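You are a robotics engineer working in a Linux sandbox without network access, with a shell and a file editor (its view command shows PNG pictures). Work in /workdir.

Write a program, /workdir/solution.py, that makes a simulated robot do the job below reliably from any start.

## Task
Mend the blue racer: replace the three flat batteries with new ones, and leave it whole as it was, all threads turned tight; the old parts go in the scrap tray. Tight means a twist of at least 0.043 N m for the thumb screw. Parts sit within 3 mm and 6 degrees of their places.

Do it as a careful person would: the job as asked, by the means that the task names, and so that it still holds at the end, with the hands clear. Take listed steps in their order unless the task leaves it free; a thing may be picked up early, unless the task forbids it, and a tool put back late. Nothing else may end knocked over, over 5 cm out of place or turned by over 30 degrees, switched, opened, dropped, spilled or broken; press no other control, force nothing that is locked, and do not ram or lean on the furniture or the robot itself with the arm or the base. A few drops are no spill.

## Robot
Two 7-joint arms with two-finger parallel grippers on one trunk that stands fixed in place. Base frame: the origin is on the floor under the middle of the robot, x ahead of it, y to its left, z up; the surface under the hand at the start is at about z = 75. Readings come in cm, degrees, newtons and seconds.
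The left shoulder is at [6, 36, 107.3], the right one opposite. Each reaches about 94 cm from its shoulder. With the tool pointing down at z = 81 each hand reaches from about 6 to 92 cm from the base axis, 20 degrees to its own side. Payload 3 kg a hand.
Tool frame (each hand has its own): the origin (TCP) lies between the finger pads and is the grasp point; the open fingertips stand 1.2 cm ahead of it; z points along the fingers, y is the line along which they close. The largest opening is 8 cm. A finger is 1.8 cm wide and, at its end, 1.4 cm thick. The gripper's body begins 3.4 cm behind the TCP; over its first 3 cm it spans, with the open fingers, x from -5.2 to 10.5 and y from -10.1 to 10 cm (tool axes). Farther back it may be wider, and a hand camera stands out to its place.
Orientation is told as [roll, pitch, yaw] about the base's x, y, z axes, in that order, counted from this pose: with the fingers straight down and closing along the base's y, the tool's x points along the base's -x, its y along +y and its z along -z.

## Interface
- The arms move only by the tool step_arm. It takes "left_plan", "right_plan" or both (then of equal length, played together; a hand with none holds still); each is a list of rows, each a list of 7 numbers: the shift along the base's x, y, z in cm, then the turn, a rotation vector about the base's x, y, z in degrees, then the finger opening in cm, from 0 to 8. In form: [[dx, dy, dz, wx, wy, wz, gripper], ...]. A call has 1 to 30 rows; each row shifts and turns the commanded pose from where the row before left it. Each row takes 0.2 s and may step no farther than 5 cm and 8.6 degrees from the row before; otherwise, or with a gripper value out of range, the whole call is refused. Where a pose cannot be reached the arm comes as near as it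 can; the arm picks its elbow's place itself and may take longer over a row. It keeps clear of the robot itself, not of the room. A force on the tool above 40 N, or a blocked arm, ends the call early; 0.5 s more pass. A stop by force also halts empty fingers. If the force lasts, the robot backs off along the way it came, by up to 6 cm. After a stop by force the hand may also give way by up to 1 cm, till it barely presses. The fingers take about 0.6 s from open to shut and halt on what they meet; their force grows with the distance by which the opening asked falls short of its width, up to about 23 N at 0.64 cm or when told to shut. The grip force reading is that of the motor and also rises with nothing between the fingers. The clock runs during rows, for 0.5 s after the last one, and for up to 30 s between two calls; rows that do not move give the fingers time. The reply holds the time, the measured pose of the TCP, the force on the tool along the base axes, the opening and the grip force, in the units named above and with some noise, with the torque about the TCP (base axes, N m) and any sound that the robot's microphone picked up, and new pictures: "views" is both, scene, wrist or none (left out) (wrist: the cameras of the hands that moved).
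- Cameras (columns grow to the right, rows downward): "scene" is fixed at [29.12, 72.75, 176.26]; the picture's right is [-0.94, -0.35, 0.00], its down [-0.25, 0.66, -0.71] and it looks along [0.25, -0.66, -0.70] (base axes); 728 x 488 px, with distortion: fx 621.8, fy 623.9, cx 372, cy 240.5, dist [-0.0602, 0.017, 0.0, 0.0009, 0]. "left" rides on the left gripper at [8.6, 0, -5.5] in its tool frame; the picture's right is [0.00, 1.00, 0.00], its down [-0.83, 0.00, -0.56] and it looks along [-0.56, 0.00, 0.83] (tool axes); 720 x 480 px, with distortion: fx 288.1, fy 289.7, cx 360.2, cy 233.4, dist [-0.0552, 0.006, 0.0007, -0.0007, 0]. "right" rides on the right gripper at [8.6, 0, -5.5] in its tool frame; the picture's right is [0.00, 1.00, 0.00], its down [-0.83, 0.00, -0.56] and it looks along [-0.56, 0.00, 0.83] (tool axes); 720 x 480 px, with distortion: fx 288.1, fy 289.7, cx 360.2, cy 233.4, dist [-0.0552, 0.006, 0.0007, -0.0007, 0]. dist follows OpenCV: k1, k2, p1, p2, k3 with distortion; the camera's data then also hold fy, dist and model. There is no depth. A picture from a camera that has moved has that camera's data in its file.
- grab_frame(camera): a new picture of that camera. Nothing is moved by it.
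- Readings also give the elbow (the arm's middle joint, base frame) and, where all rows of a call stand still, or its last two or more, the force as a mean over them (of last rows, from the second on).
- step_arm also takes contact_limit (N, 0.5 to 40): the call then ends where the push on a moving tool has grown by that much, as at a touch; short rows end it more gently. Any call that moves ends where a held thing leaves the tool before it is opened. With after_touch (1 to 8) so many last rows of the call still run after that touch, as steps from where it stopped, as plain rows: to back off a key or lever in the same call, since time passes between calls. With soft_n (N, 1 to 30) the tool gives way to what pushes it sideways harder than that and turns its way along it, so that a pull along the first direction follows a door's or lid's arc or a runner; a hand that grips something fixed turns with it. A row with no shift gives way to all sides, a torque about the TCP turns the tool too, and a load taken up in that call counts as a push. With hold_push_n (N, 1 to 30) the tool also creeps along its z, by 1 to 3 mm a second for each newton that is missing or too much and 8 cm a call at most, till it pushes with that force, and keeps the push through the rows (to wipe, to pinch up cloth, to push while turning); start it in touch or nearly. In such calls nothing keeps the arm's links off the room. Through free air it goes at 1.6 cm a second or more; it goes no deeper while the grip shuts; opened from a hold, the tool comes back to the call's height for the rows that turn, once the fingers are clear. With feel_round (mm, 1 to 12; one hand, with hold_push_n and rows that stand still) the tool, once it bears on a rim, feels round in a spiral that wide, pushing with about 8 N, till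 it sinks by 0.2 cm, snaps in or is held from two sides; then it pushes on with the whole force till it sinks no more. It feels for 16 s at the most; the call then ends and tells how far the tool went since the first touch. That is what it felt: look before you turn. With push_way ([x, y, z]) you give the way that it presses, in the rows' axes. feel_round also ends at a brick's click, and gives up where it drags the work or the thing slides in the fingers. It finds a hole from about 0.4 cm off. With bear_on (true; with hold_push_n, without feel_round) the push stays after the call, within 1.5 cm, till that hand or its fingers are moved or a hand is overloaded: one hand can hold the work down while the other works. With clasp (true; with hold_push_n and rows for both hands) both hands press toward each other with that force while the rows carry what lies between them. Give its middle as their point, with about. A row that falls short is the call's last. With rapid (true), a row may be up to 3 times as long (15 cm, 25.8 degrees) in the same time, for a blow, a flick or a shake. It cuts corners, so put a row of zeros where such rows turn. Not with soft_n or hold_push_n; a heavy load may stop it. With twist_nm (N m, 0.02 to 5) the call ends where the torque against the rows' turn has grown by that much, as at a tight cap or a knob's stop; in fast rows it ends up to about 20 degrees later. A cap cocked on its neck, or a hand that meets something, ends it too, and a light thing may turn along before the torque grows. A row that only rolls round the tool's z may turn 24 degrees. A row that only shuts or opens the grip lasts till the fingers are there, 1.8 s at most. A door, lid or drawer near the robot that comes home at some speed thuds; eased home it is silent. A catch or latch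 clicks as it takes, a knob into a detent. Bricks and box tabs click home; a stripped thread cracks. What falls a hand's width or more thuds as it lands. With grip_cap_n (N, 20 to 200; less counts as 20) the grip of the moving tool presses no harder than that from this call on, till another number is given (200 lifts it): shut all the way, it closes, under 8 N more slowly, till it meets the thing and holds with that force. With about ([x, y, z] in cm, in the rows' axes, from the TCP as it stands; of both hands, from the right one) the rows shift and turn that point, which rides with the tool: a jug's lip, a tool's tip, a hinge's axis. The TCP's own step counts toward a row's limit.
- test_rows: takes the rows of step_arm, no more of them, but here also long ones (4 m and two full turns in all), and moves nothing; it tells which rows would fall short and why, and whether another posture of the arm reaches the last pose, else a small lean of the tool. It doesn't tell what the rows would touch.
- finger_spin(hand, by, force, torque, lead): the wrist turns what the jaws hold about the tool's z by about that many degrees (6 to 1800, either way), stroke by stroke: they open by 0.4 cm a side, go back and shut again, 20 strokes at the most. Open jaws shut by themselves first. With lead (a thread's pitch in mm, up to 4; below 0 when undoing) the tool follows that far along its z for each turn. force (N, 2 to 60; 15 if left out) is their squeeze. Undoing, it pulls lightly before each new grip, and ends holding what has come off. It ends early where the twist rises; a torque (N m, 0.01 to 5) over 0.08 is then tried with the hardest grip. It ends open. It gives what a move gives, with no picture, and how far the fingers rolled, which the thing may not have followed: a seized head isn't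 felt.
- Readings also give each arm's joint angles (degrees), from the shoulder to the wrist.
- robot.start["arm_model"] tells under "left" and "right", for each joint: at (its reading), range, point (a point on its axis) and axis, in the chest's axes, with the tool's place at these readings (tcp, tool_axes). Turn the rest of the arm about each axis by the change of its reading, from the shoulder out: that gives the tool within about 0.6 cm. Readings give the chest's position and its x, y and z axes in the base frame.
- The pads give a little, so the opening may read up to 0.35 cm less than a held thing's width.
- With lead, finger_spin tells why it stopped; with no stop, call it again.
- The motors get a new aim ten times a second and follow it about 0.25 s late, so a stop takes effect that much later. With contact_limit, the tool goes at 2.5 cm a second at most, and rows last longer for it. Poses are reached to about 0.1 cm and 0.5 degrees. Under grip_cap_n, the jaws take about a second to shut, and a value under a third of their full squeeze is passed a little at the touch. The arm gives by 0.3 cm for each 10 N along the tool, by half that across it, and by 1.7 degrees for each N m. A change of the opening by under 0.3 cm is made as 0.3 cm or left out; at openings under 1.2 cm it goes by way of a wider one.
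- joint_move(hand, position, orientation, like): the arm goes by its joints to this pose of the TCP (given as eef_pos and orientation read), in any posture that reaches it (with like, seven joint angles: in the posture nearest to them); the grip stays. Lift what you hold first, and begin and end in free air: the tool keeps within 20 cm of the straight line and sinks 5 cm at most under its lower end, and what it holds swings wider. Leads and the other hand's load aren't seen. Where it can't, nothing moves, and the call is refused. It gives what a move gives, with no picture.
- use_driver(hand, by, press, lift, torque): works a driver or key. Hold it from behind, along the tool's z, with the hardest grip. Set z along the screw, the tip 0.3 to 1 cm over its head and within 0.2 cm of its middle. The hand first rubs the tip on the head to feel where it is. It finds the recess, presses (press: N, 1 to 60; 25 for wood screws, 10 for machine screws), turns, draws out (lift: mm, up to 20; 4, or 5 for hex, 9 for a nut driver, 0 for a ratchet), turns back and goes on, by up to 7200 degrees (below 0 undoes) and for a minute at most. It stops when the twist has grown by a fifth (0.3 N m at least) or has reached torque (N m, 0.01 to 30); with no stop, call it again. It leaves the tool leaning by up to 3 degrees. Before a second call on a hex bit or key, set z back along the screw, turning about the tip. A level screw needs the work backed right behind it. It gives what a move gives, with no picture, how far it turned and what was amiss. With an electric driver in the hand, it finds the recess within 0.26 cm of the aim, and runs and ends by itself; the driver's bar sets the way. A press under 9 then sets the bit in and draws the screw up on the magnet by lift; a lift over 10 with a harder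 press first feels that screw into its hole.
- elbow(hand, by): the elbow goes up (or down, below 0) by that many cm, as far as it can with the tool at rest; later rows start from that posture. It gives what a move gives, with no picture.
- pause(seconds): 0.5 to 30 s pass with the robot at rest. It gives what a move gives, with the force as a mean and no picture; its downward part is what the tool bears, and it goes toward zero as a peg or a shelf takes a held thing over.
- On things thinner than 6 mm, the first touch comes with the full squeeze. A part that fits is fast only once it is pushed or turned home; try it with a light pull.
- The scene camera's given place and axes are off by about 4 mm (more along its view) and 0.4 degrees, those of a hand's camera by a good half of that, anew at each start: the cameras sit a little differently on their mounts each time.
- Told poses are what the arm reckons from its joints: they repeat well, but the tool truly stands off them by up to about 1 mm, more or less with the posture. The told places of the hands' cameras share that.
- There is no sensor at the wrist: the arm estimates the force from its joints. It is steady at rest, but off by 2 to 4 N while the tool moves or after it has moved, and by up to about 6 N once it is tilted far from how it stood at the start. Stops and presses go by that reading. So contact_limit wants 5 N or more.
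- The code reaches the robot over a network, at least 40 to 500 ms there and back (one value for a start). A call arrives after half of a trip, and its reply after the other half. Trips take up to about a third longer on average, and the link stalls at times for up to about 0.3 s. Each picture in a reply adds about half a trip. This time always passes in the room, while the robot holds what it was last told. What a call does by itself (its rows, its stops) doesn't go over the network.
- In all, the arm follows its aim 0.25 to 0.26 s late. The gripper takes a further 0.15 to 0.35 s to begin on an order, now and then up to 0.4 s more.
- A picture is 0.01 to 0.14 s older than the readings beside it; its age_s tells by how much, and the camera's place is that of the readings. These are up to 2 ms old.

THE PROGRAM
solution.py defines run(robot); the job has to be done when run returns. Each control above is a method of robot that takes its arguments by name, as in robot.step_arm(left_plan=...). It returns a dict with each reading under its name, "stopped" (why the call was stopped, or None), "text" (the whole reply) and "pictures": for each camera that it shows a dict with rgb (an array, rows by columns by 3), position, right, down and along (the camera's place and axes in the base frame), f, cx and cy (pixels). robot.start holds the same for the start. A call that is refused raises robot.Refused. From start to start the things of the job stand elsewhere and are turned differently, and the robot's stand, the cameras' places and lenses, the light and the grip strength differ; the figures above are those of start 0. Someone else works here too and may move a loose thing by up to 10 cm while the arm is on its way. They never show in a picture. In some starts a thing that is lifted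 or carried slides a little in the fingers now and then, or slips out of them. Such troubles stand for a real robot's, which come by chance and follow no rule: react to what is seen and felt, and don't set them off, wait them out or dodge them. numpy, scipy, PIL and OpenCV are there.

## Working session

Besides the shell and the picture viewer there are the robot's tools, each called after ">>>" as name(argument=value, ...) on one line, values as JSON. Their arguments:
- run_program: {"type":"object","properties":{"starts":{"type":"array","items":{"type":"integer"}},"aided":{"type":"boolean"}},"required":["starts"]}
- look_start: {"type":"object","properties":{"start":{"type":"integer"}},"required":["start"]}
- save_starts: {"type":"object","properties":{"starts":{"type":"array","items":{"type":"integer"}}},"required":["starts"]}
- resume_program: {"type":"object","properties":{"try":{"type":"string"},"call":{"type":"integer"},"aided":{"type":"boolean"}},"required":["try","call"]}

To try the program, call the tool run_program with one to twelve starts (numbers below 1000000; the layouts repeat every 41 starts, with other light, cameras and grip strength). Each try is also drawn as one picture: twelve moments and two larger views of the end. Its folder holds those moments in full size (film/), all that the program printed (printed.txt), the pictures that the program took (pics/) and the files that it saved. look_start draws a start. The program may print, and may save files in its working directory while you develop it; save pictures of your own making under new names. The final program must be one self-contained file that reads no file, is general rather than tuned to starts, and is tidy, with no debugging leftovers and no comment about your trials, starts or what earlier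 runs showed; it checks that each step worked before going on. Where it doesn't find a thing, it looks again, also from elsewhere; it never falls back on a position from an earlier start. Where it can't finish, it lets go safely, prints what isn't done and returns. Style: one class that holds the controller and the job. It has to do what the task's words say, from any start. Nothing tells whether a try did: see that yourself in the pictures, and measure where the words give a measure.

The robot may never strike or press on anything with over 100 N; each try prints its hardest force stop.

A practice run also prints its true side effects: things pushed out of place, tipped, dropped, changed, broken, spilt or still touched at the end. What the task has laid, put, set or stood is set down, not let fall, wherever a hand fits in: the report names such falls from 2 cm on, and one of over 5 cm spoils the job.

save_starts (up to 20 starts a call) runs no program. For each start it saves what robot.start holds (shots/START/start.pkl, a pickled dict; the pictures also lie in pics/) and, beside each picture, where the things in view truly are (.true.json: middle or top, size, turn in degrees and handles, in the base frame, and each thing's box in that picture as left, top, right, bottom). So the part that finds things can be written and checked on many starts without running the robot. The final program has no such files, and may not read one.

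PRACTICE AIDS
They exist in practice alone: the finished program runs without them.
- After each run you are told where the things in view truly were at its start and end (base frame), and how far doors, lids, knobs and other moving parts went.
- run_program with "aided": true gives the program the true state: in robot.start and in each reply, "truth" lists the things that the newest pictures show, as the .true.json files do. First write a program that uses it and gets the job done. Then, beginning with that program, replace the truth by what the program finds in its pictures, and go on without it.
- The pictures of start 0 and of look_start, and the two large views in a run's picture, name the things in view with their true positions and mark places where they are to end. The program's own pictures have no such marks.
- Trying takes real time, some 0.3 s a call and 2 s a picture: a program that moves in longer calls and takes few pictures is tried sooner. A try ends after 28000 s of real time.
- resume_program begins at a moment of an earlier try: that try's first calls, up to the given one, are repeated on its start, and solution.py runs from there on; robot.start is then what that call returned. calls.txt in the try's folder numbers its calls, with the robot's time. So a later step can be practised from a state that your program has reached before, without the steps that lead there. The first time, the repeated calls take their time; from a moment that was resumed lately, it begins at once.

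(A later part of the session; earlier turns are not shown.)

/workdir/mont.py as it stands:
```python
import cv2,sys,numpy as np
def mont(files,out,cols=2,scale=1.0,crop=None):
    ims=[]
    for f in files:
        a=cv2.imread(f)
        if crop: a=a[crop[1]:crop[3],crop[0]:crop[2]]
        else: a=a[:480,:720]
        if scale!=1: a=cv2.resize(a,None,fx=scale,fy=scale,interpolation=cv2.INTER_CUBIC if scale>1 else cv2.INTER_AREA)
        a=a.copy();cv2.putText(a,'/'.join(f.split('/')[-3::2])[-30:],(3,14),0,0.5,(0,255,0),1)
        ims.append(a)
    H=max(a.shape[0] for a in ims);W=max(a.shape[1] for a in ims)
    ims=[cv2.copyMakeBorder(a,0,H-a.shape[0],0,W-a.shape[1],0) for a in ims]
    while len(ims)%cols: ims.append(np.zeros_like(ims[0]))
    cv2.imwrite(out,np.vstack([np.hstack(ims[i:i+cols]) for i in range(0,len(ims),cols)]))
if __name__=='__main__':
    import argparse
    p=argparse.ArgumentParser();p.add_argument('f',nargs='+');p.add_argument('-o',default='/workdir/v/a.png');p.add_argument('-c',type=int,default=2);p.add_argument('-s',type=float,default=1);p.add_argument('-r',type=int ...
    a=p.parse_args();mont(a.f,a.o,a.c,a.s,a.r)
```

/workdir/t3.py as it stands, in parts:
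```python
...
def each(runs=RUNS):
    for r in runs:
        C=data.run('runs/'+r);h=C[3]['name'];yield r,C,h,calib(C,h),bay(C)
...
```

View /workdir/v/a.png

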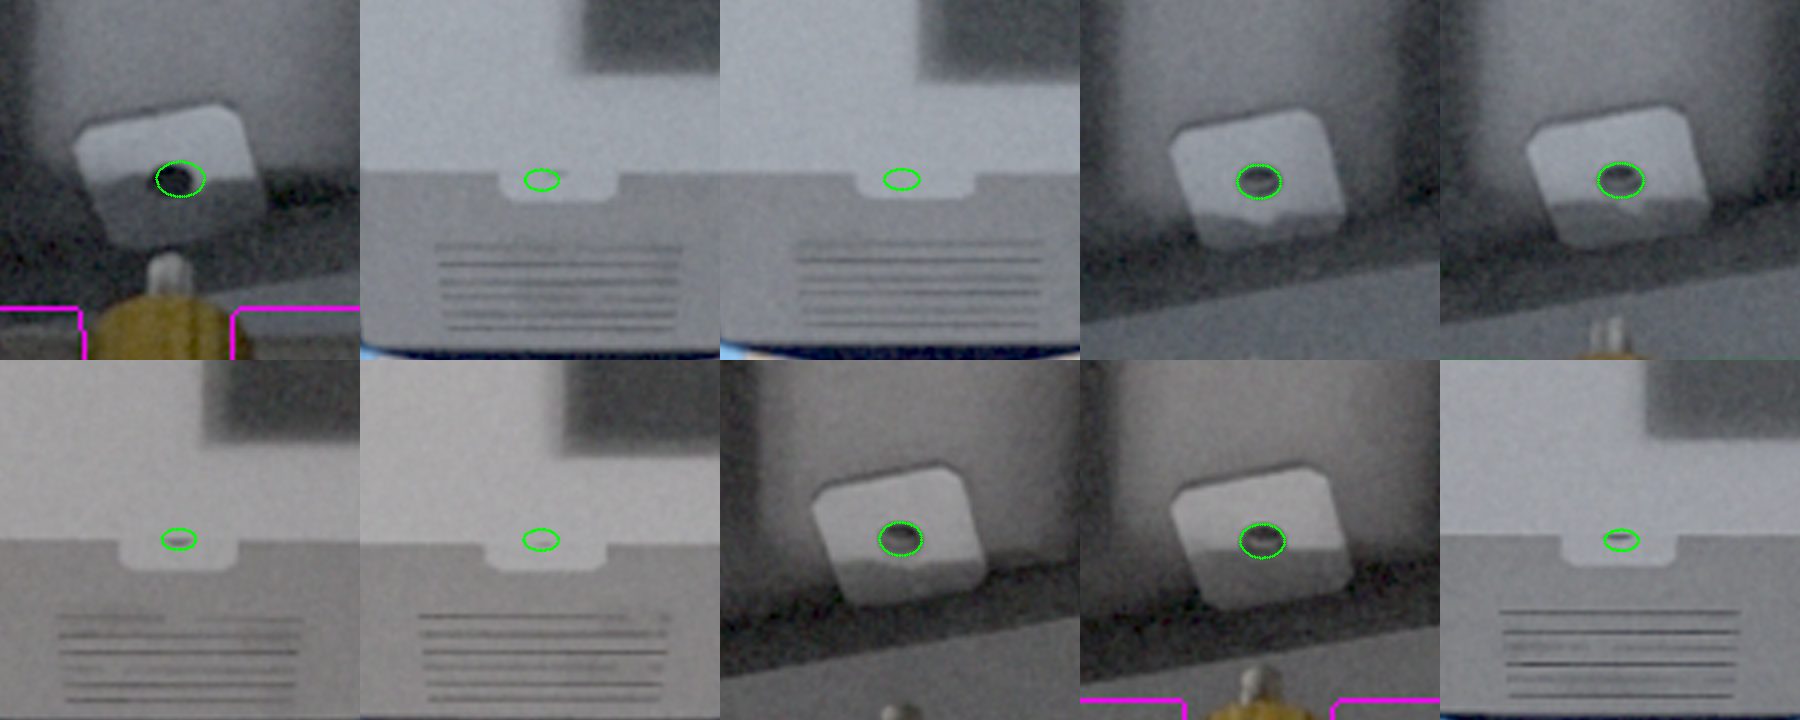

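```bash
cd /workdir && ls && cat aided.py
```

```text
__pycache__
aided.py
data.py
dev.py
fitlib.py
mont.py
pics
runs
shots
slide.py
solution.py
start0
t1.py
t2.py
t3.py
t4.py
t5.py
tab.py
v
vis.py
import numpy as np, pickle, itertools
from scipy.spatial.transform import Rotation as Rot
UP=np.array([0,0,1.])
def rot(yaw,tilt): return Rot.from_euler('yz',[tilt,yaw],degrees=True)
class Job:
    def __init__(s,robot):
        s.r=robot;s.last=robot.start;s.f=open('log.txt','w');s.aim={};s.g={'left':8,'right':8};s.known={};s.meta=[]
        for h in s.g: s.aim[h]=np.r_[s.pos(h),0,0]
        s.side={'left':1,'right':-1};s.active=None;s.note(robot.start,'start')
    def log(s,*a): print(*a,file=s.f,flush=True)
    def pos(s,h): return np.array(s.last[h+'_eef_pos'])
    def note(s,r,tag,h=None):
        s.last=r
        if r.get('pictures'):
            for n in {t['name'] for t in r['truth']}: s.known[n]=[t for t in r['truth'] if t['name']==n]
            s.meta.append(dict(tag=tag,hand=h,truth=r['truth'],call=s.r._n-1,read={k:v for k,v in r.items() if k not in('pictures','truth','text')},cams={k:{a:b for a,b in v.items() if a!='rgb'} for k,v in r['pictures'].items()}))
            pickle.dump(s.meta,open('meta.pkl','wb'))
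        if h:
            ex=[t[:150] for t in r['text'].split('\n') if not t.startswith(('time','left_','right_','chest','left joints','right joints','stopped in'))]
            s.log(f"c{s.r._n-1} {r['time']}",h[0],tag,r[h+'_eef_pos'],r[h+'_orientation'],'F',r[h+'_wrist_force'],'w',r[h+'_width'],r[h+'_grip_force'],'j7',r[h+'_joint angles'][6],(r['stopped'] or '')[:90],ex or '')
            if r.get('pictures'): s.log('        T',[(t['name'][:5],t['centre'],t['yaw'],t['tilt']) for t in r['truth'] if t['name'] in tag])
    def go(s,h,p=None,yaw=None,tilt=None,g=None,step=4,look=None,pre=0,wait=1,dz=0,**kw):
        a=s.aim[h];b=a.copy()
        if p is not None: b[:3]=p
        if yaw is not None: b[3]=yaw
        if tilt is not None: b[4]=tilt
        b[2]+=dz;d=b-a
        if g is not None: s.g[h]=g
        pure=np.abs(d[[0,1,2,4]]).max()<1e-6 and b[4]==0
        n=int(np.ceil(max(np.linalg.norm(d[:3])/step,np.hypot(d[3],d[4])/(24 if pure else 8.4))-1e-6))
        P=[np.round(a+d*k/max(n,1),2) for k in range(n+1)]
        rows=[[0]*6]*pre+[[*(q[:3]-p[:3]),*(rot(*q[3:])*rot(*p[3:]).inv()).as_rotvec(degrees=True)] for p,q in zip(P,P[1:])]+[[0]*6]*wait
        rows=[[float(x) for x in r]+[s.g[h]] for r in rows]
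        while len(rows)>30:
            s.r.step_arm(**{h+'_plan':rows[:25]},**kw);rows=rows[25:]
        if look: kw['views']='wrist'
        r=s.r.step_arm(**{h+'_plan':rows},**kw);s.aim[h]=b
        s.note(r,(look or 'go')+str(np.round(b,2).tolist()),h)
        if r['stopped'] or 'out of reach' in r['text'] or 'hold_push_n' in kw: s.sync(h)
        return r
    def sync(s,h):
        m=Rot.from_euler('xyz',s.last[h+'_orientation'],degrees=True).as_matrix()
        y=np.degrees(np.arctan2(-m[0,1],m[1,1]));y+=360*round((s.aim[h][3]-y)/360)
        s.aim[h][:3]=s.pos(h)
        if abs(y-s.aim[h][3])>2: s.aim[h][3]=y
    def settle(s,h,p):
        for i in range(3):
            e=np.array(p)-s.pos(h)
            if np.abs(e).max()<0.035: break
            s.go(h,s.aim[h][:3]+e)
    def slack(s,h,p,yaw,tilt):
        z=rot(yaw,tilt).apply(-UP);d=np.array(p)-20.7*z-[6,36*s.side[h],107.3];a=d@z
        return 71.93-np.hypot(np.linalg.norm(d-a*z)-8.8,a)
    def lean(s,h,p,yaw,m=0.4):
        for t in sorted(np.arange(-40,40.1,.5),key=abs):
            if s.slack(h,np.array(p)+rot(yaw,t).apply(UP)*1.6,yaw,t)>m: return t
        return 99
    def j7(s,h,p,yaw): return np.degrees(np.arctan2(36-s.side[h]*p[1],p[0]-6))+s.side[h]*yaw
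    def cost(s,h,p,yaw,w=1): return w*abs(s.lean(h,p,yaw))+3*max(0,abs(s.j7(h,p,yaw)+45)-158)
    def use(s,h):
        if s.active!=h:
            o='left' if h=='right' else 'right'
            s.go(o,dz=max(0,95-s.aim[o][2]));s.go(o,[45,45*s.side[o],110],0,0);s.active=h
        if h not in s.cal:
            s.cal.add(h);B=s.B
            s.go(h,B+[-6,0,14],0,0,g=8,look='cal')
            for k,(off,yaw) in enumerate((((-1,-2,7),60),((-1,-2,7),0),((-2,-3,7),-90),((-2,0,7),-180))):
                s.go(h,B+off,s.aim[h][3]);s.go(h,yaw=yaw*s.side[h],look='cal')
    def over(s,h,p,yaw,tilt,g=None,look=None):
        z=s.B[2]+5.5
        if s.aim[h][2]<z: s.go(h,dz=z-s.aim[h][2],step=2)
        s.go(h,[p[0],p[1],max(z,p[2])],yaw,tilt,g=g,step=3,look=look)
    def get(s,n): return [np.array(t['centre']) for t in s.known[n]]
    def fail(s,why,h):
        s.go(h,dz=3,look='fail thumb screw cell cover flat battery fresh battery scrap tray');raise RuntimeError(why)
    def run(s):
        s.B=B=s.get('cell cover')[0]+[0,0.9,-0.5];s.cal=set();H=('left','right')
        S=B+[0,-5.9,0];stand=B+[-11.4,-10.45,-5.5]
        hs=min(H,key=lambda h:s.cost(h,S+UP,0,9)+s.cost(h,B,-90*s.side[h])+np.hypot(B[0],B[1]-36*s.side[h])*.1)
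        h=hs;s.use(h);mid=-s.side[h]*(45+s.j7(h,S,0))
        s.over(h,S,mid-144,0,g=2.8,look='thumb screw');s.go(h,S+3.6*UP,look='thumb screw');s.settle(h,S+3*UP)
        s.go(h,dz=-1.1,step=.1,contact_limit=6);zc=s.pos(h)[2];G=np.r_[S[:2],zc+.1]
        s.go(h,G);s.settle(h,G)
        for i in range(8):
            s.go(h,yaw=mid+144,g=0,pre=1,look='thumb screw' if i in(0,7) else None)
            if i<7: s.go(h,yaw=mid-144,g=2.6,pre=1)
        s.go(h,dz=1.5,step=.3,look='thumb screw')
        if s.last[h+'_width']<1: s.fail('screw stays',h)
        s.over(h,stand,0,0,look='thumb screw');s.go(h,stand+4*UP,step=2,look='thumb screw');s.settle(h,stand+3*UP)
        if s.last[h+'_width']<1: s.fail('screw lost',h)
        s.go(h,dz=-1.6,step=.1,contact_limit=5,look='thumb screw')
        if s.pos(h)[2]>79.7: s.go(h,wait=3,hold_push_n=5,feel_round=3,look='thumb screw')
        s.go(h,g=3);s.go(h,dz=3,look='thumb screw')
        hc=h=min(H,key=lambda h:s.cost(h,B,-90*s.side[h],5)+(h!=s.active)*2);s.use(h);o=H[h=='left'];cy=-90*s.side[h]
        s.over(h,B,cy,0,g=7.4,look='cell cover');s.go(h,B+1.45*UP,step=1.5)
        P=B+[0,8.7*s.side[o],1.5];s.go(o,P+[-3,12*s.side[o],10],-cy,-25,g=3);s.go(o,P+UP,step=2,look='hold');s.go(o,dz=-1.5,step=.1,contact_limit=6)
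        s.go(o,wait=8,hold_push_n=15,bear_on=True,push_way=[0,0,-1],look='hold')
        t=s.go(h,g=0,grip_cap_n=22,wait=2,look='cell cover')['text']+s.go(h,dz=1,step=.1,look='cell cover')['text']
        s.go(o,P+[0,3*s.side[o],4],step=2);s.go(o,P+[-3,12*s.side[o],10]);s.go(o,[45,45*s.side[o],110],0,0)
        if 'pop' not in t: s.fail('no pop',h)
        park=B+[3,20.7*s.side[h],-6.7];py=-90*s.side[h];t=s.lean(h,park,py)
        s.over(h,park,py,t,look='cell cover');s.go(h,park+2.4*UP,step=2,look='cell cover');s.go(h,dz=-1.5,step=.1,contact_limit=5)
        if s.last[h+'_width']<5: s.fail('cover lost',h)
        s.go(h,g=7.4);s.go(h,dz=4,look='cell cover')
        slots=[B+[0,y,-.1] for y in(-2.5,0,2.5)]
        for i,C in enumerate(slots):
            T=s.known['scrap tray'][0];Tc=np.array(T['centre'])
            h=min(H,key=lambda h:s.cost(h,C,-90*s.side[h],3)+.5*s.cost(h,Tc,0)+(h!=s.active)*5);s.use(h)
            y=-90*s.side[h];t=s.lean(h,C,y);G=C+rot(y,t).apply(UP)*(1.65+.4*abs(np.sin(np.radians(t))))
            s.over(h,G,y,t,g=6,look='flat battery');s.go(h,G,step=1.5);s.settle(h,G);s.go(h,g=0);s.go(h,dz=1.5,step=.5,look='flat battery')
            if s.last[h+'_width']<4: s.fail('cell not held',h)
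            y=(T['yaw']+90+90)%180-90;s.over(h,Tc,y,s.lean(h,Tc,y),look='scrap tray flat battery')
            T=s.known['scrap tray'][0];Tc=np.array(T['centre']);y=(T['yaw']+90+90)%180-90
            P=Tc+rot(y,0).apply([2.1*(1-i),0,-.4]);t=s.lean(h,P,y);P=P+rot(y,t).apply(UP)*1.65
            s.go(h,P+1.2*UP,y,t,step=2);s.go(h,dz=-1.4,step=.1,contact_limit=5,look='flat battery')
            if s.last[h+'_width']<4: s.fail('cell lost',h)
            s.go(h,g=5.6);s.go(h,dz=6,look='scrap tray flat battery')
        fresh=[B+[-9,-16.7-3.8*k,-5.4] for k in range(3)]
        todo=[0,1,2]
        def opts(i,F): return [(s.cost(h,slots[i],y,3)+s.cost(h,F,y*(-1 if i==1 else 1))+(h!=s.active)*5,h,y) for h in H for y in(90,-90)]
        while todo:
            perm=min(itertools.permutations(range(len(fresh))),key=lambda p:sum(min(opts(i,fresh[k]))[0]**2 for i,k in zip(todo,p)))
            c,h,y,i,k=min((*min(opts(i,fresh[k])),i,k) for i,k in zip(todo,perm));F=fresh.pop(k);todo.remove(i);C=slots[i];s.use(h)
            yp=y*(-1 if i==1 else 1);t=s.lean(h,F,yp);s.over(h,F,yp,t,g=6.2,look='fresh battery')
            F=min(s.get('fresh battery'),key=lambda q:np.linalg.norm(q-F))-[.08,0,0];G=F+rot(yp,t).apply(UP)*1.65
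            s.go(h,G+2.5*UP,step=2,look='fresh battery');s.go(h,G,step=1);s.settle(h,G);s.go(h,g=0);s.go(h,dz=2,step=.5,look='fresh battery')
            t=s.lean(h,C,y);G=C+rot(y,t).apply(UP)*1.65+[.08*(1 if i==1 else -1),0,0]
            s.over(h,G,y,t,look='fresh battery');s.go(h,G+2.5*UP,step=2,look='fresh battery')
            if s.last[h+'_width']<4: s.fail('fresh lost',h)
            for k in range(4):
                s.go(h,G+1.2*UP);s.settle(h,G+1.2*UP);s.go(h,dz=-1.5,step=.1,contact_limit=5);e=s.pos(h)[2]-G[2]
                if e<.3: break
                G[0]+=(.07 if e>.8 else -.07)*(-1 if i==1 else 1)
            s.go(h,g=5.8);s.go(h,dz=4,look='fresh battery')
        h=hc;s.use(h);t=s.lean(h,park,py);s.over(h,park,py,t,g=7.6,look='cell cover')
        T=s.known['cell cover'][0];y=T['yaw']+90+cy;y+=360*round((py-y)/360);P=np.array(T['centre'])+rot(y,0).apply([.9*cy/90,0,.95])
        s.go(h,P+3*UP,y,step=2,look='cell cover');s.go(h,P,step=1);s.settle(h,P);s.go(h,g=0);s.go(h,dz=2,step=.5,look='cell cover')
        s.over(h,B,cy,s.lean(h,B,cy),look='cell cover');s.go(h,B+3.5*UP,step=2,look='cell cover');s.settle(h,B+2.6*UP)
        if s.last[h+'_width']<5: s.fail('cover lost',h)
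        s.go(h,dz=-1.8,step=.1,contact_limit=18);s.go(h,g=7.4);s.go(h,dz=4,look='cell cover')
        h=hs;s.use(h);s.over(h,stand,0,0,g=3,look='thumb screw');P=s.get('thumb screw')[0]+1.65*UP
        s.go(h,P+2*UP,step=2,look='thumb screw');s.go(h,P,step=1);s.settle(h,P);s.go(h,g=0);s.go(h,dz=2,step=.5,look='thumb screw')
        s.over(h,S,mid+144,0,look='thumb screw');s.go(h,S+4.8*UP,look='thumb screw');s.settle(h,S+3.7*UP)
        if s.last[h+'_width']<1: s.fail('screw lost',h)
        s.go(h,dz=-1.5,step=.1,contact_limit=5,look='thumb screw')
        if s.pos(h)[2]>zc+.35: s.go(h,wait=3,hold_push_n=5,feel_round=3,look='thumb screw')
        G=np.r_[S[:2],zc+.12]
        for i in range(6):
            s.go(h,yaw=mid-144,g=0,pre=1,look='thumb screw' if i in(0,5) else None);s.go(h,yaw=mid+144,g=2.6,pre=1)
            if i==0: s.go(h,G);s.settle(h,G)
        for i in range(3):
            s.note(s.r.finger_spin(hand=h,by=540,force=20,lead=.7,torque=.06),'spin',h);s.g[h]=s.last[h+'_width'];s.sync(h)
            if s.last['stopped']: break
            s.go(h,G)
        s.go(h,dz=6,look='thumb screw')
def run(robot):
    try: Job(robot).run()
    except RuntimeError as e: print(e)
```

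```bash
cd /workdir && cat fitlib.py && cat vis.py && cat data.py
```

```text
from vis import *
WARM,ORANGE,RED,PINK,LIGHT=np.array([[.5,.5,-1],[1,0,-1],[1,-1,0],[1,-2,1],[.33,.34,.33]],'f4')
def pose(at=(0,0,0),yaw=0,tilt=0):
    T=np.eye(4);T[:3,:3]=Rot.from_euler('yz',[tilt,yaw],degrees=True).as_matrix();T[:3,3]=at;return T
def place(T,P): return np.asarray(P,float)@T[:3,:3].T+T[:3,3]
def nudge(T,d):
    S=np.eye(4);S[:3,:3]=Rot.from_rotvec(d[3:6],degrees=True).as_matrix();S[:3,3]=d[:3];return T@S
def slab(hx,hy,z0,z1,r=0,at=(0,0)):
    a=np.radians(np.arange(0,91,15));q=np.c_[hx-r+r*np.cos(a),hy-r+r*np.sin(a)]
    return np.unique(np.array([[*(p*s+at),z] for s in([1,1],[1,-1],[-1,1],[-1,-1]) for p in q for z in(z0,z1)]).round(4),axis=0)
def box(x,y,z): return np.array([[a,b,c] for a in x for b in y for c in z],float)
def toolpose(c):
    h=c['name'];T=np.eye(4);T[:3,:3]=Rot.from_euler('xyz',c['read'][h+'_orientation'],degrees=True).as_matrix();T[:3,3]=c['read'][h+'_eef_pos'];return T
def fingers(w):
    return [np.r_[box((-x0,x0),(s*(w/2+a0),s*(w/2+b0)),(z0,)),box((-x1,x1),(s*(w/2+a1),s*(w/2+b1)),(z1,))] for s in(1,-1) for (x0,a0,b0,z0),(x1,a1,b1,z1) in(((.9,0,1.45,-1.2),(.9,0,1.5,.9)),((.9,.2,1.5,.7),(1.1,.9,3.3,3.6)))]
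def ready(c,m):
    v=view(c,m);v.log=cv2.GaussianBlur(logs(v),(0,0),.7);v.free=np.ones(v.log.shape[:2],'u1');v.tool=toolpose(c)
    for P in fingers(c['read'][c['name']+'_width']): cv2.fillConvexPoly(v.free,cv2.convexHull(project(v,place(v.tool,P)).round().astype('i4')),0)
    v.free[445:]=0;v.free=cv2.erode(v.free,np.ones((7,7),'u1'));return v
def sample(im,uv):
    uv=np.clip(uv,-9,9999).astype('f4');return cv2.remap(im,uv.reshape(-1,uv.shape[-2],2),None,cv2.INTER_LINEAR).reshape(uv.shape[:-1]+im.shape[2:])
def outline(v,T,P,n=72):
    q=(place(T,P)-v.at)@v.axes.T
    if q[:,2].min()<1: return None
    flat=q[:,:2]/q[:,2:];k=cv2.convexHull(flat.astype('f4'),returnPoints=False)[:,0];k=np.r_[k,k[0]]
    s=np.r_[0,np.cumsum(np.linalg.norm(np.diff(flat[k],axis=0),axis=1))];t=(np.arange(n)+.5)/n*s[-1]
    Q,Q2=[np.stack([np.interp(u,s,P[k,i]) for i in range(3)],1) for u in(t,t+s[-1]*1e-3)]
    uv=project(v,place(T,Q));N=(project(v,place(T,Q2))-uv)[:,::-1]*[1,-1];N/=np.linalg.norm(N,axis=1)[:,None]+1e-12
    J=np.stack([(project(v,place(nudge(T,d),Q))-uv)*100 for d in np.eye(6)*.01],-1)
    seen=sample(v.free,uv)>0
    return (uv[seen],N[seen],J[seen]) if seen.sum()>5 else None
def fit(views,parts,T,slack,span=0,contrast=.2):
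    slack=np.maximum(slack,1e-4);pairs=[(v,P,v.log@w) for v in views for P,w in parts]
    def edges(T): return [(*o,E) for v,P,E in pairs for o in[outline(v,T,P)] if o]
    found=edges(T)
    if not found: return NS(T=T,match=0,grow=0,n=0)
    if span:
        t=np.linspace(-span,span,2*int(min(span/.07,22))+1);D=np.stack(np.meshgrid(t,t),-1).reshape(-1,2);score=0
        for uv,N,J,E in found:
            c=uv+np.einsum('nij,dj->dni',J[...,:2],D);score=score+np.tanh((sample(E,c-2.5*N)-sample(E,c+2.5*N))/contrast/2).sum(1)
        T=nudge(T,np.r_[D[score.argmax()],0,0,0,0])
    x=np.zeros(7);sig=np.r_[slack,.7]
    for reach in(7,5,4,3,3,3):
        found=edges(nudge(T,x))
        if not found: return NS(T=T,match=0,grow=0,n=0)
        A,b,w=[],[],[];t=np.arange(-reach-1.5,reach+1.6,.25)
        for uv,N,J,E in found:
            p=sample(E,uv[:,None]+N[:,None]*(t+x[6])[:,None]);g=p[:,:-12]-p[:,12:];u=t[6:-6]
            k=(g*np.exp(-.5*(u/reach)**2)).argmax(1);top=g[np.arange(len(k)),k]
            m=np.clip(g-.6*top[:,None],0,None)*(abs(u-u[k,None])<2.1)
            A.append(np.c_[np.einsum('ni,nij->nj',N,J),np.ones(len(N))]);b.append((m*u).sum(1)/(m.sum(1)+1e-9));w.append(np.clip(top/contrast-.3,0,1))
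        A,b,w=map(np.concatenate,(A,b,w));d=np.zeros(7)
        for i in range(4):
            W=w/(1+((b-A@d)/(reach/4))**2)**2/4
            d=np.linalg.solve(A.T*W@A+np.diag(sig**-2.),A.T*W@b-x/sig**2)
        x+=d
    e=b-A@d
    return NS(T=nudge(T,x),match=float(np.mean((w>.3)&(abs(e)<1.3))),grow=x[6],n=len(b),cost=float(np.mean(w*np.exp(-e**2/2/.7**2))))
def yaw_of(T): return np.degrees(np.arctan2(T[1,0],T[0,0]))
def draw(v,parts,T,half=70,zoom=3,at=None):
    c=project(v,T[:3,3] if at is None else at).round().astype(int);im=(255*(data.rgb(v.c)/255.)**.55).astype('u1')[:,:,::-1].copy()
    e=cv2.Canny(v.free*255,50,100)>0;im[e]=(255,0,255)
    M=np.array([[zoom,0,(half-c[0])*zoom],[0,zoom,(half-c[1])*zoom]],float);im=cv2.warpAffine(im,M,(2*half*zoom,)*2,flags=cv2.INTER_CUBIC)
    for P,w in parts:
        o=outline(v,T,P)
        if o:
            for p in o[0]: cv2.circle(im,tuple(((p-c+half)*zoom).round().astype(int).tolist()),1,(0,255,0),-1)
    return im
def sheet(ims,cols,f='v/a.png'):
    ims=ims+[0*ims[0]]*(-len(ims)%cols);cv2.imwrite(f,np.vstack([np.hstack(ims[i:i+cols]) for i in range(0,len(ims),cols)]))
np.set_printoptions(suppress=True,linewidth=200,precision=2)
import numpy as np,cv2,data,glob
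from types import SimpleNamespace as NS
from scipy.spatial.transform import Rotation as Rot
from scipy.optimize import least_squares
from scipy import ndimage as ndi
def view(c,mount=np.zeros(6)):
    v=NS(c=c,at0=c['position'],axes0=np.array([c['right'],c['down'],c['along']]),f=np.array([c['f'],c['fy']]),mid=np.array([c['cx'],c['cy']]),dist=c['dist'])
    return mounted(v,mount)
def mounted(v,m):
    v.at=v.at0+m[:3]@v.axes0;v.axes=Rot.from_rotvec(m[3:6],degrees=True).as_matrix()@v.axes0;return v
def project(v,P):
    q=(np.asarray(P,float)-v.at)@v.axes.T;z=np.maximum(q[...,2],1e-3);x,y=q[...,0]/z,q[...,1]/z;r=x*x+y*y;k1,k2,p1,p2,k3=v.dist;g=1+r*(k1+r*(k2+r*k3))
    return np.stack([x*g+2*p1*x*y+p2*(r+2*x*x),y*g+p1*(r+2*y*y)+2*p2*x*y],-1)*v.f+v.mid
def plan(v,im,ctr,half,res):
    t=[np.arange(-h,h+res/2,res) for h in np.broadcast_to(half,2)];X,Y=np.meshgrid(*t,indexing='ij');P=np.stack([X,Y,0*X],-1)+ctr
    uv=np.clip(project(v,P),-9,9999).astype('f4');return cv2.remap(im,uv,None,cv2.INTER_LINEAR),P
def logs(v): return np.log(data.rgb(v.c).astype('f4')+8)
def truth(c,n): return [np.array(t['centre']) for t in c['truth'] if t['name']==n]
def hole(v,P,half=.8):
    res=.025;im,G=plan(v,logs(v).mean(2),P,half+.6,res)
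    if im.min()<=0: return None
    r=np.hypot(*np.mgrid[-20:21,-20:21])*res;b=cv2.GaussianBlur(im,(0,0),3)
    s=(np.min([np.roll(b,(int(17*np.cos(a)),int(17*np.sin(a))),(0,1)) for a in np.arange(12)*np.pi/6],0)-b)[24:-24,24:-24];i=np.unravel_index(s.argmax(),s.shape);i=np.array(i)+24
    if s.max()<.6: return None
    w=np.exp(im[i[0]-20:i[0]+21,i[1]-20:i[1]+21]);hi=np.median(w[(r>.35)&(r<.5)]);lo=w[r<.1].mean();w=np.clip(((hi-w)/(hi-lo)-.25)*2,0,1)*(r<.4)
    p=(G[i[0]-20:i[0]+21,i[1]-20:i[1]+21]*w[...,None]).sum((0,1))/w.sum()
    return project(v,p),s.max(),np.sqrt(w.sum()/np.pi)*res
def bay(C): return truth(C[0],'cell cover')[0]+[0,.9,-.5]
def calib(C,h,out=False):
    H=bay(C)+[-11.25,-10.5,-5.5];obs=[]
    for c in C:
        if c['name']!=h or c['tag']=='start': continue
        if truth(c,'thumb screw') and truth(c,'thumb screw')[0][2]<81 : break
        v=view(c);o=hole(v,H)
        if o and .17<o[2]<.3: obs.append((v,*o))
    if len(obs)<3: return None
    def res(x): return np.r_[np.concatenate([(project(mounted(v,x[:6]),H+[*x[6:],0])-uv) for v,uv,*_ in obs]),x[:3]/.3*.5,x[3:6]/.3*.5]
    s=least_squares(res,np.zeros(8),loss='soft_l1')
    if out: print(h,len(obs),s.x.round(2),'rms',s.fun[:-6].std().round(2),'max',abs(s.fun[:-6]).max().round(1),'r',np.mean([o[3] for o in obs]).round(3),'s',np.min([o[2] for o in obs]).round(2))
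    return s.x[:6]
if __name__=='__main__':
    np.set_printoptions(suppress=True,linewidth=200)
    for d in sorted(glob.glob('runs/02[36]*')):
        C=data.run(d)
        for h in('left','right'):
            print(d[5:],end=' ');r=calib(C,h,True)
            if r is None: print(end='\r')
import pickle,glob,cv2,numpy as np,os
def run(d):
    M=pickle.load(open(d+'/meta.pkl','rb'));F=sorted(glob.glob(d+'/pics/*.png'),key=lambda f:int(os.path.basename(f).split('_')[0]));out=[];k=0
    for m in M:
        n=len(m['cams']);fs=F[k:k+n]
        if m['tag']=='start' and not all(os.path.basename(f).startswith('000') for f in fs): continue
        k+=n
        for f in fs:
            name=os.path.basename(f)[:-4].split('_')[1];c={a:(np.array(b) if isinstance(b,(list,tuple)) else b) for a,b in m['cams'][name].items()}
            c.update(file=f,name=name,tag=m['tag'],truth=m['truth'],read=m['read'],call=m['call']);out.append(c)
    return out
def rgb(c):
    if 'rgb' not in c: c['rgb']=cv2.imread(c['file'])[:,:,::-1].copy()
    return c['rgb']
```

```bash
cd /workdir && python3 mont.py shots/3/pics/000_scene.png shots/3/pics/000_left.png shots/3/pics/000_right.png shots/10/pics/000_scene.png shots/10/pics/000_left.png shots/10/pics/000_right.png -c 3 -s 0.85 -o v/a.png; cat t3.py; cat t5.py | head -40; cat shots/3/pics/000_left.true.json | head -c 1500; sed -n 1,12p runs/026_start8/log.txt
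```

```text
from fitlib import *
import pickle
RUNS=['026_start11','026_start15','026_start18','026_start8','023_start4','023_start2','026_start17','026_start13','023_start3','023_start5']
def each(runs=RUNS):
    for r in runs:
        C=data.run('runs/'+r);h=C[3]['name'];yield r,C,h,calib(C,h),bay(C)
if __name__=='__main__':
    S=[(r,B,[ready(c,m) for c in C[3:10]]) for r,C,h,m,B in each(RUNS[:7])]
    for rad,ht in((.8,.8),(.78,.7),(.78,.8),(.78,.9),(.78,1.0),(.75,.8),(.75,.9)):
        o=[]
        for r,B,V in S:
            head=[(slab(rad,rad,-ht,0,rad),WARM)]
            f=fit(V,head,pose(B+[0,-5.9,1.4]),[1,1,1,0,0,0],.3)
            e=np.array([fit([v],head,f.T,[1,1,0,0,0,0]).T[:2,3]-f.T[:2,3] for v in V])
            o.append([*(f.T[:3,3]-B),f.grow,f.cost,np.sqrt((e**2).mean())*10])
        print(rad,ht,np.mean(o,0),np.std(o,0)[:3])
    print(np.array(o))
    for a,b,ht in((.35,.25,.35),(.3,.2,.3),(.3,.2,.2),(.25,.2,.25),(.25,.175,.3)):
        o=[]
        for r,B,V in S:
            sw=[(slab(a,b,-ht,0),RED)]
            f=fit(V[:3]+V[4:5],sw,pose(B+[0,9.7,.3]),[1,1,1,0,0,0],.3)
            o.append([*(f.T[:3,3]-B),f.grow,f.cost])
        print(a,b,ht,np.mean(o,0),np.std(o,0)[:3])
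from t3 import *
def rod(r,x0,x1): return slab(r,r,x0,x1,r)[:,[2,0,1]]
ims=[]
for r,C,h,m,B in each(['026_start11','026_start15','026_start8','026_start17','026_start13','023_start3']):
    mine=[c for c in C if c['name']==h];P=lambda c:np.array(c['read'][h+'_eef_pos'])
    V=[ready(c,m) for c in mine if c['tag'].startswith('fresh') and P(c)[2]>87 and abs(P(c)[0]-B[0])<1]
    print(r,end=' ')
    for y,x in((-2.5,1.05),(0,-1.05),(2.5,1.05)):
        sq=[(slab(.53,.53,0,0),RED)];U=[v for v in V if fit([v],sq,pose(B+[x,y,-.85]),[.2,.2,0,0,0,0],.3).match>.7]
        f=fit(U,sq,pose(B+[x,y,-.85]),[.5,.5,.5,0,0,0],.3);print('plus',len(U),f.T[:3,3]-B,round(f.grow,2),round(f.match,2),end=' ')
    print()
    disc=[(slab(.25,.25,0,0,.25),-LIGHT)]
    for name,V,z in(('tab',[ready(c,m) for c in mine if (c['tag'].startswith('cell cover') and P(c)[2]>87 and abs(P(c)[1]-B[1])<1 and c['read'][h+'_width']>7) or (c['tag'].startswith('thumb') and 87<P(c)[2]<89 and abs(P(c)[0]-B[0])<1 and c['read'][h+'_width']<2)],.3),
                    ('chassis',[ready(c,m) for c in mine if c['tag'][:4] in('flat','fres') and P(c)[2]>86 and abs(P(c)[0]-B[0])<1],0)):
        U=[v for v in V if fit([v],disc,pose(B+[0,-5.9,z]),[.2,.2,0,0,0,0],.4).match>.75]
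        f=fit(U,disc,pose(B+[0,-5.9,z]),[.5,.5,.5,0,0,0],.3);print('   ',name,len(U),len(V),f.T[:3,3]-B,round(f.grow,2),round(f.match,2),end=' ')
        if name=='tab' and len(ims)<10: ims+=[draw(v,disc,f.T,45,4) for v in V[:5]]
    print()
sheet(ims[:10],5)
{"time_s": 0.0, "things": [{"name": "fresh battery", "centre": [64.3, -19.7, 77.7], "size": [1.4, 5.0, 1.4], "yaw": -90.0, "tilt": 0, "foot_top_z": [77.0, 78.4], "box": [134, 201, 155, 230]}, {"name": "fresh battery", "centre": [64.3, -23.5, 77.7], "size": [1.4, 5.0, 1.4], "yaw": -90.0, "tilt": 0, "foot_top_z": [77.0, 78.4], "box": [113, 201, 135, 230]}, {"name": "fresh battery", "centre": [64.3, -27.3, 77.7], "size": [1.4, 5.0, 1.4], "yaw": -90.0, "tilt": 0, "foot_top_z": [77.0, 78.4], "box": [92, 201, 115, 230]}, {"name": "cell cover", "centre": [73.3, -3.9, 83.6], "size": [11.8, 5.9, 1.0], "yaw": -90.0, "tilt": 0, "foot_top_z": [83.1, 84.2], "box": [202, 265, 274, 295]}, {"name": "thumb screw", "centre": [73.3, -8.9, 83.5], "size": [1.6, 1.6, 2.0], "yaw": -90.0, "tilt": 0, "foot_top_z": [82.5, 84.5], "box": [200, 276, 212, 287]}, {"name": "rally scrap", "top": [65.5, 17.7, 76.8], "size": [9.9, 7.9], "yaw": -90.0}, {"name": "scrap tray", "centre": [65.5, 17.7, 77.9], "size": [10.5, 8.5, 3.0], "yaw": -90.0, "tilt": 0, "foot_top_z": [76.4, 79.4], "box": [332, 195, 400, 247]}, {"name": "blue racer", "centre": [73.3, -3.2, 80.5], "size": [25.5, 11.4, 7.5], "yaw": -90.0, "tilt": 0, "foot_top_z": [76.7, 84.3], "box": [165, 238, 321, 306]}, {"name": "battery job board", "centre": [70.5, -3.0, 78.6], "size": [54.0, 25.0, 7.2], "yaw": -90.0, "tilt": 0, "foot_top_z": [75.0, 82.2], "box": [77, 173, 406, 290]}]}c1 0.8 r go[59.57, -19.36, 110.93, 0.0, 0.0] [59.58, -19.34, 110.93] [0.0, -0.1, 0.0] F [-0.1, 0.1, 0.1] w 8.0 0.1 j7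 17.3  
c2 3.2 r go[45.0, -45.0, 110.0, 0.0, 0.0] [45.0, -44.98, 109.98] [0.0, -0.1, 0.0] F [0.6, 1.3, 1.2] w 8.0 0.0 j7 -7.9  
c3 5.4 l cal[67.3, 7.0, 97.1, 0.0, 0.0] [67.26, 6.94, 97.09] [0.1, 0.1, -0.1] F [-0.3, 2.3, -2.8] w 8.0 0.1 j7 28.3  
        T []
c4 6.8 l go[72.3, 5.0, 90.1, 0.0, 0.0] [72.3, 5.01, 90.06] [0.1, 0.1, 0.0] F [0.3, -0.8, -2.8] w 8.0 0.1 j7 28.3  
c5 8.2 l cal[72.3, 5.0, 90.1, 60.0, 0.0] [72.29, 5.02, 90.08] [-0.1, 0.1, 60.2] F [-0.8, 1.3, -1.1] w 8.0 0.2 j7 83.8  
        T []
c6 9.1 l go[72.3, 5.0, 90.1, 60.0, 0.0] [72.29, 5.01, 90.09] [-0.1, 0.1, 60.0] F [-0.8, 1.3, -1.1] w 8.0 0.1 j7 83.7  
c7 10.5 l cal[72.3, 5.0, 90.1, 0.0, 0.0] [72.31, 4.99, 90.1] [0.1, 0.0, -0.1] F [0.5, 0.8, -1.2] w 8.0 0.0 j7 28.0  
        T []
c8 11.5 l go[71.3, 4.0, 90.1, 0.0, 0.0] [71.27, 3.95, 90.1] [0.1, 0.0, 0.1] F [0.7, 1.6, -2.6] w 8.0 0.1 j7 29.4  
c9 13.1 l cal[71.3, 4.0, 90.1, -90.0, 0.0] [71.3, 4.01, 90.05] [-0.2, 0.2, -90.0] F [-0.5, 1.6, -2.0] w 8.0 0.0 j7 -54.3  
```

View /workdir/v/a.png

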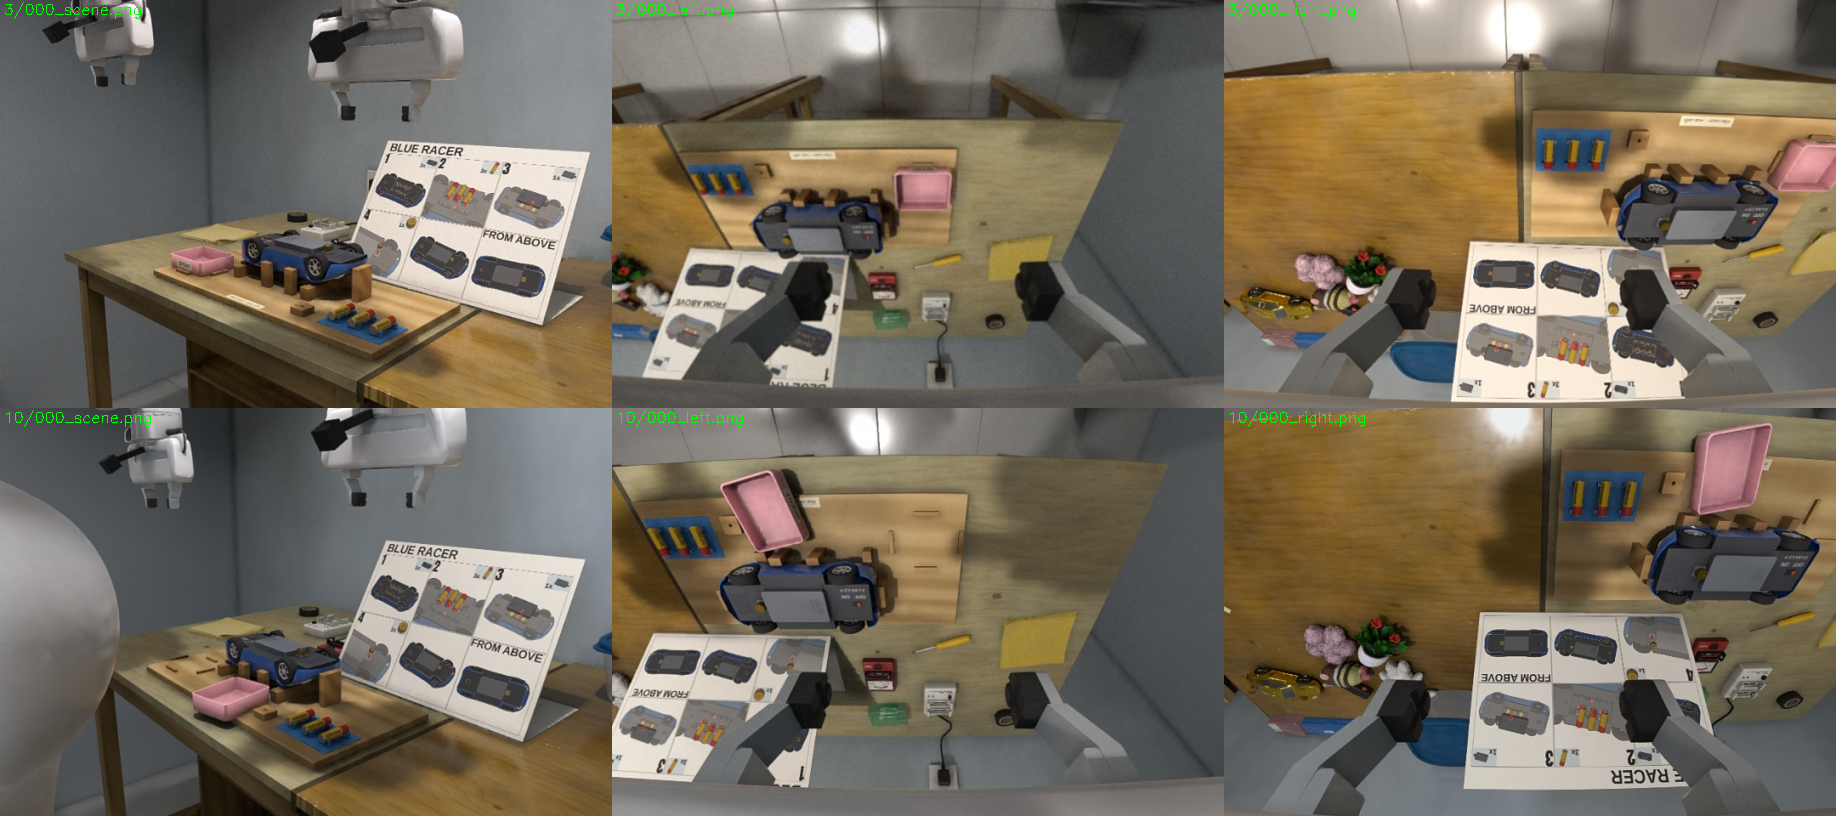

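```bash
cd /workdir && cat > t6.py <<'E'
from t3 import *
r,C,h,m,B=next(each(['026_start11']))
for i,c in enumerate(C):
    print(i,c['name'][0],c['tag'][:12],(np.array(c['read'][c['name']+'_eef_pos'])-B).round(1),round(c['read'][c['name']+'_orientation'][2]),c['read'][c['name']+'_width'],end=' | ')
E
python3 t6.py
```

```text
Traceback (most recent call last):
  File "/workdir/t6.py", line 4, in <module>
    print(i,c['name'][0],c['tag'][:12],(np.array(c['read'][c['name']+'_eef_pos'])-B).round(1),round(c['read'][c['name']+'_orientation'][2]),c['read'][c['name']+'_width'],end=' | ')
                                                 ~~~~~~~~~^^^^^^^^^^^^^^^^^^^^^^
KeyError: 'scene_eef_pos'
```

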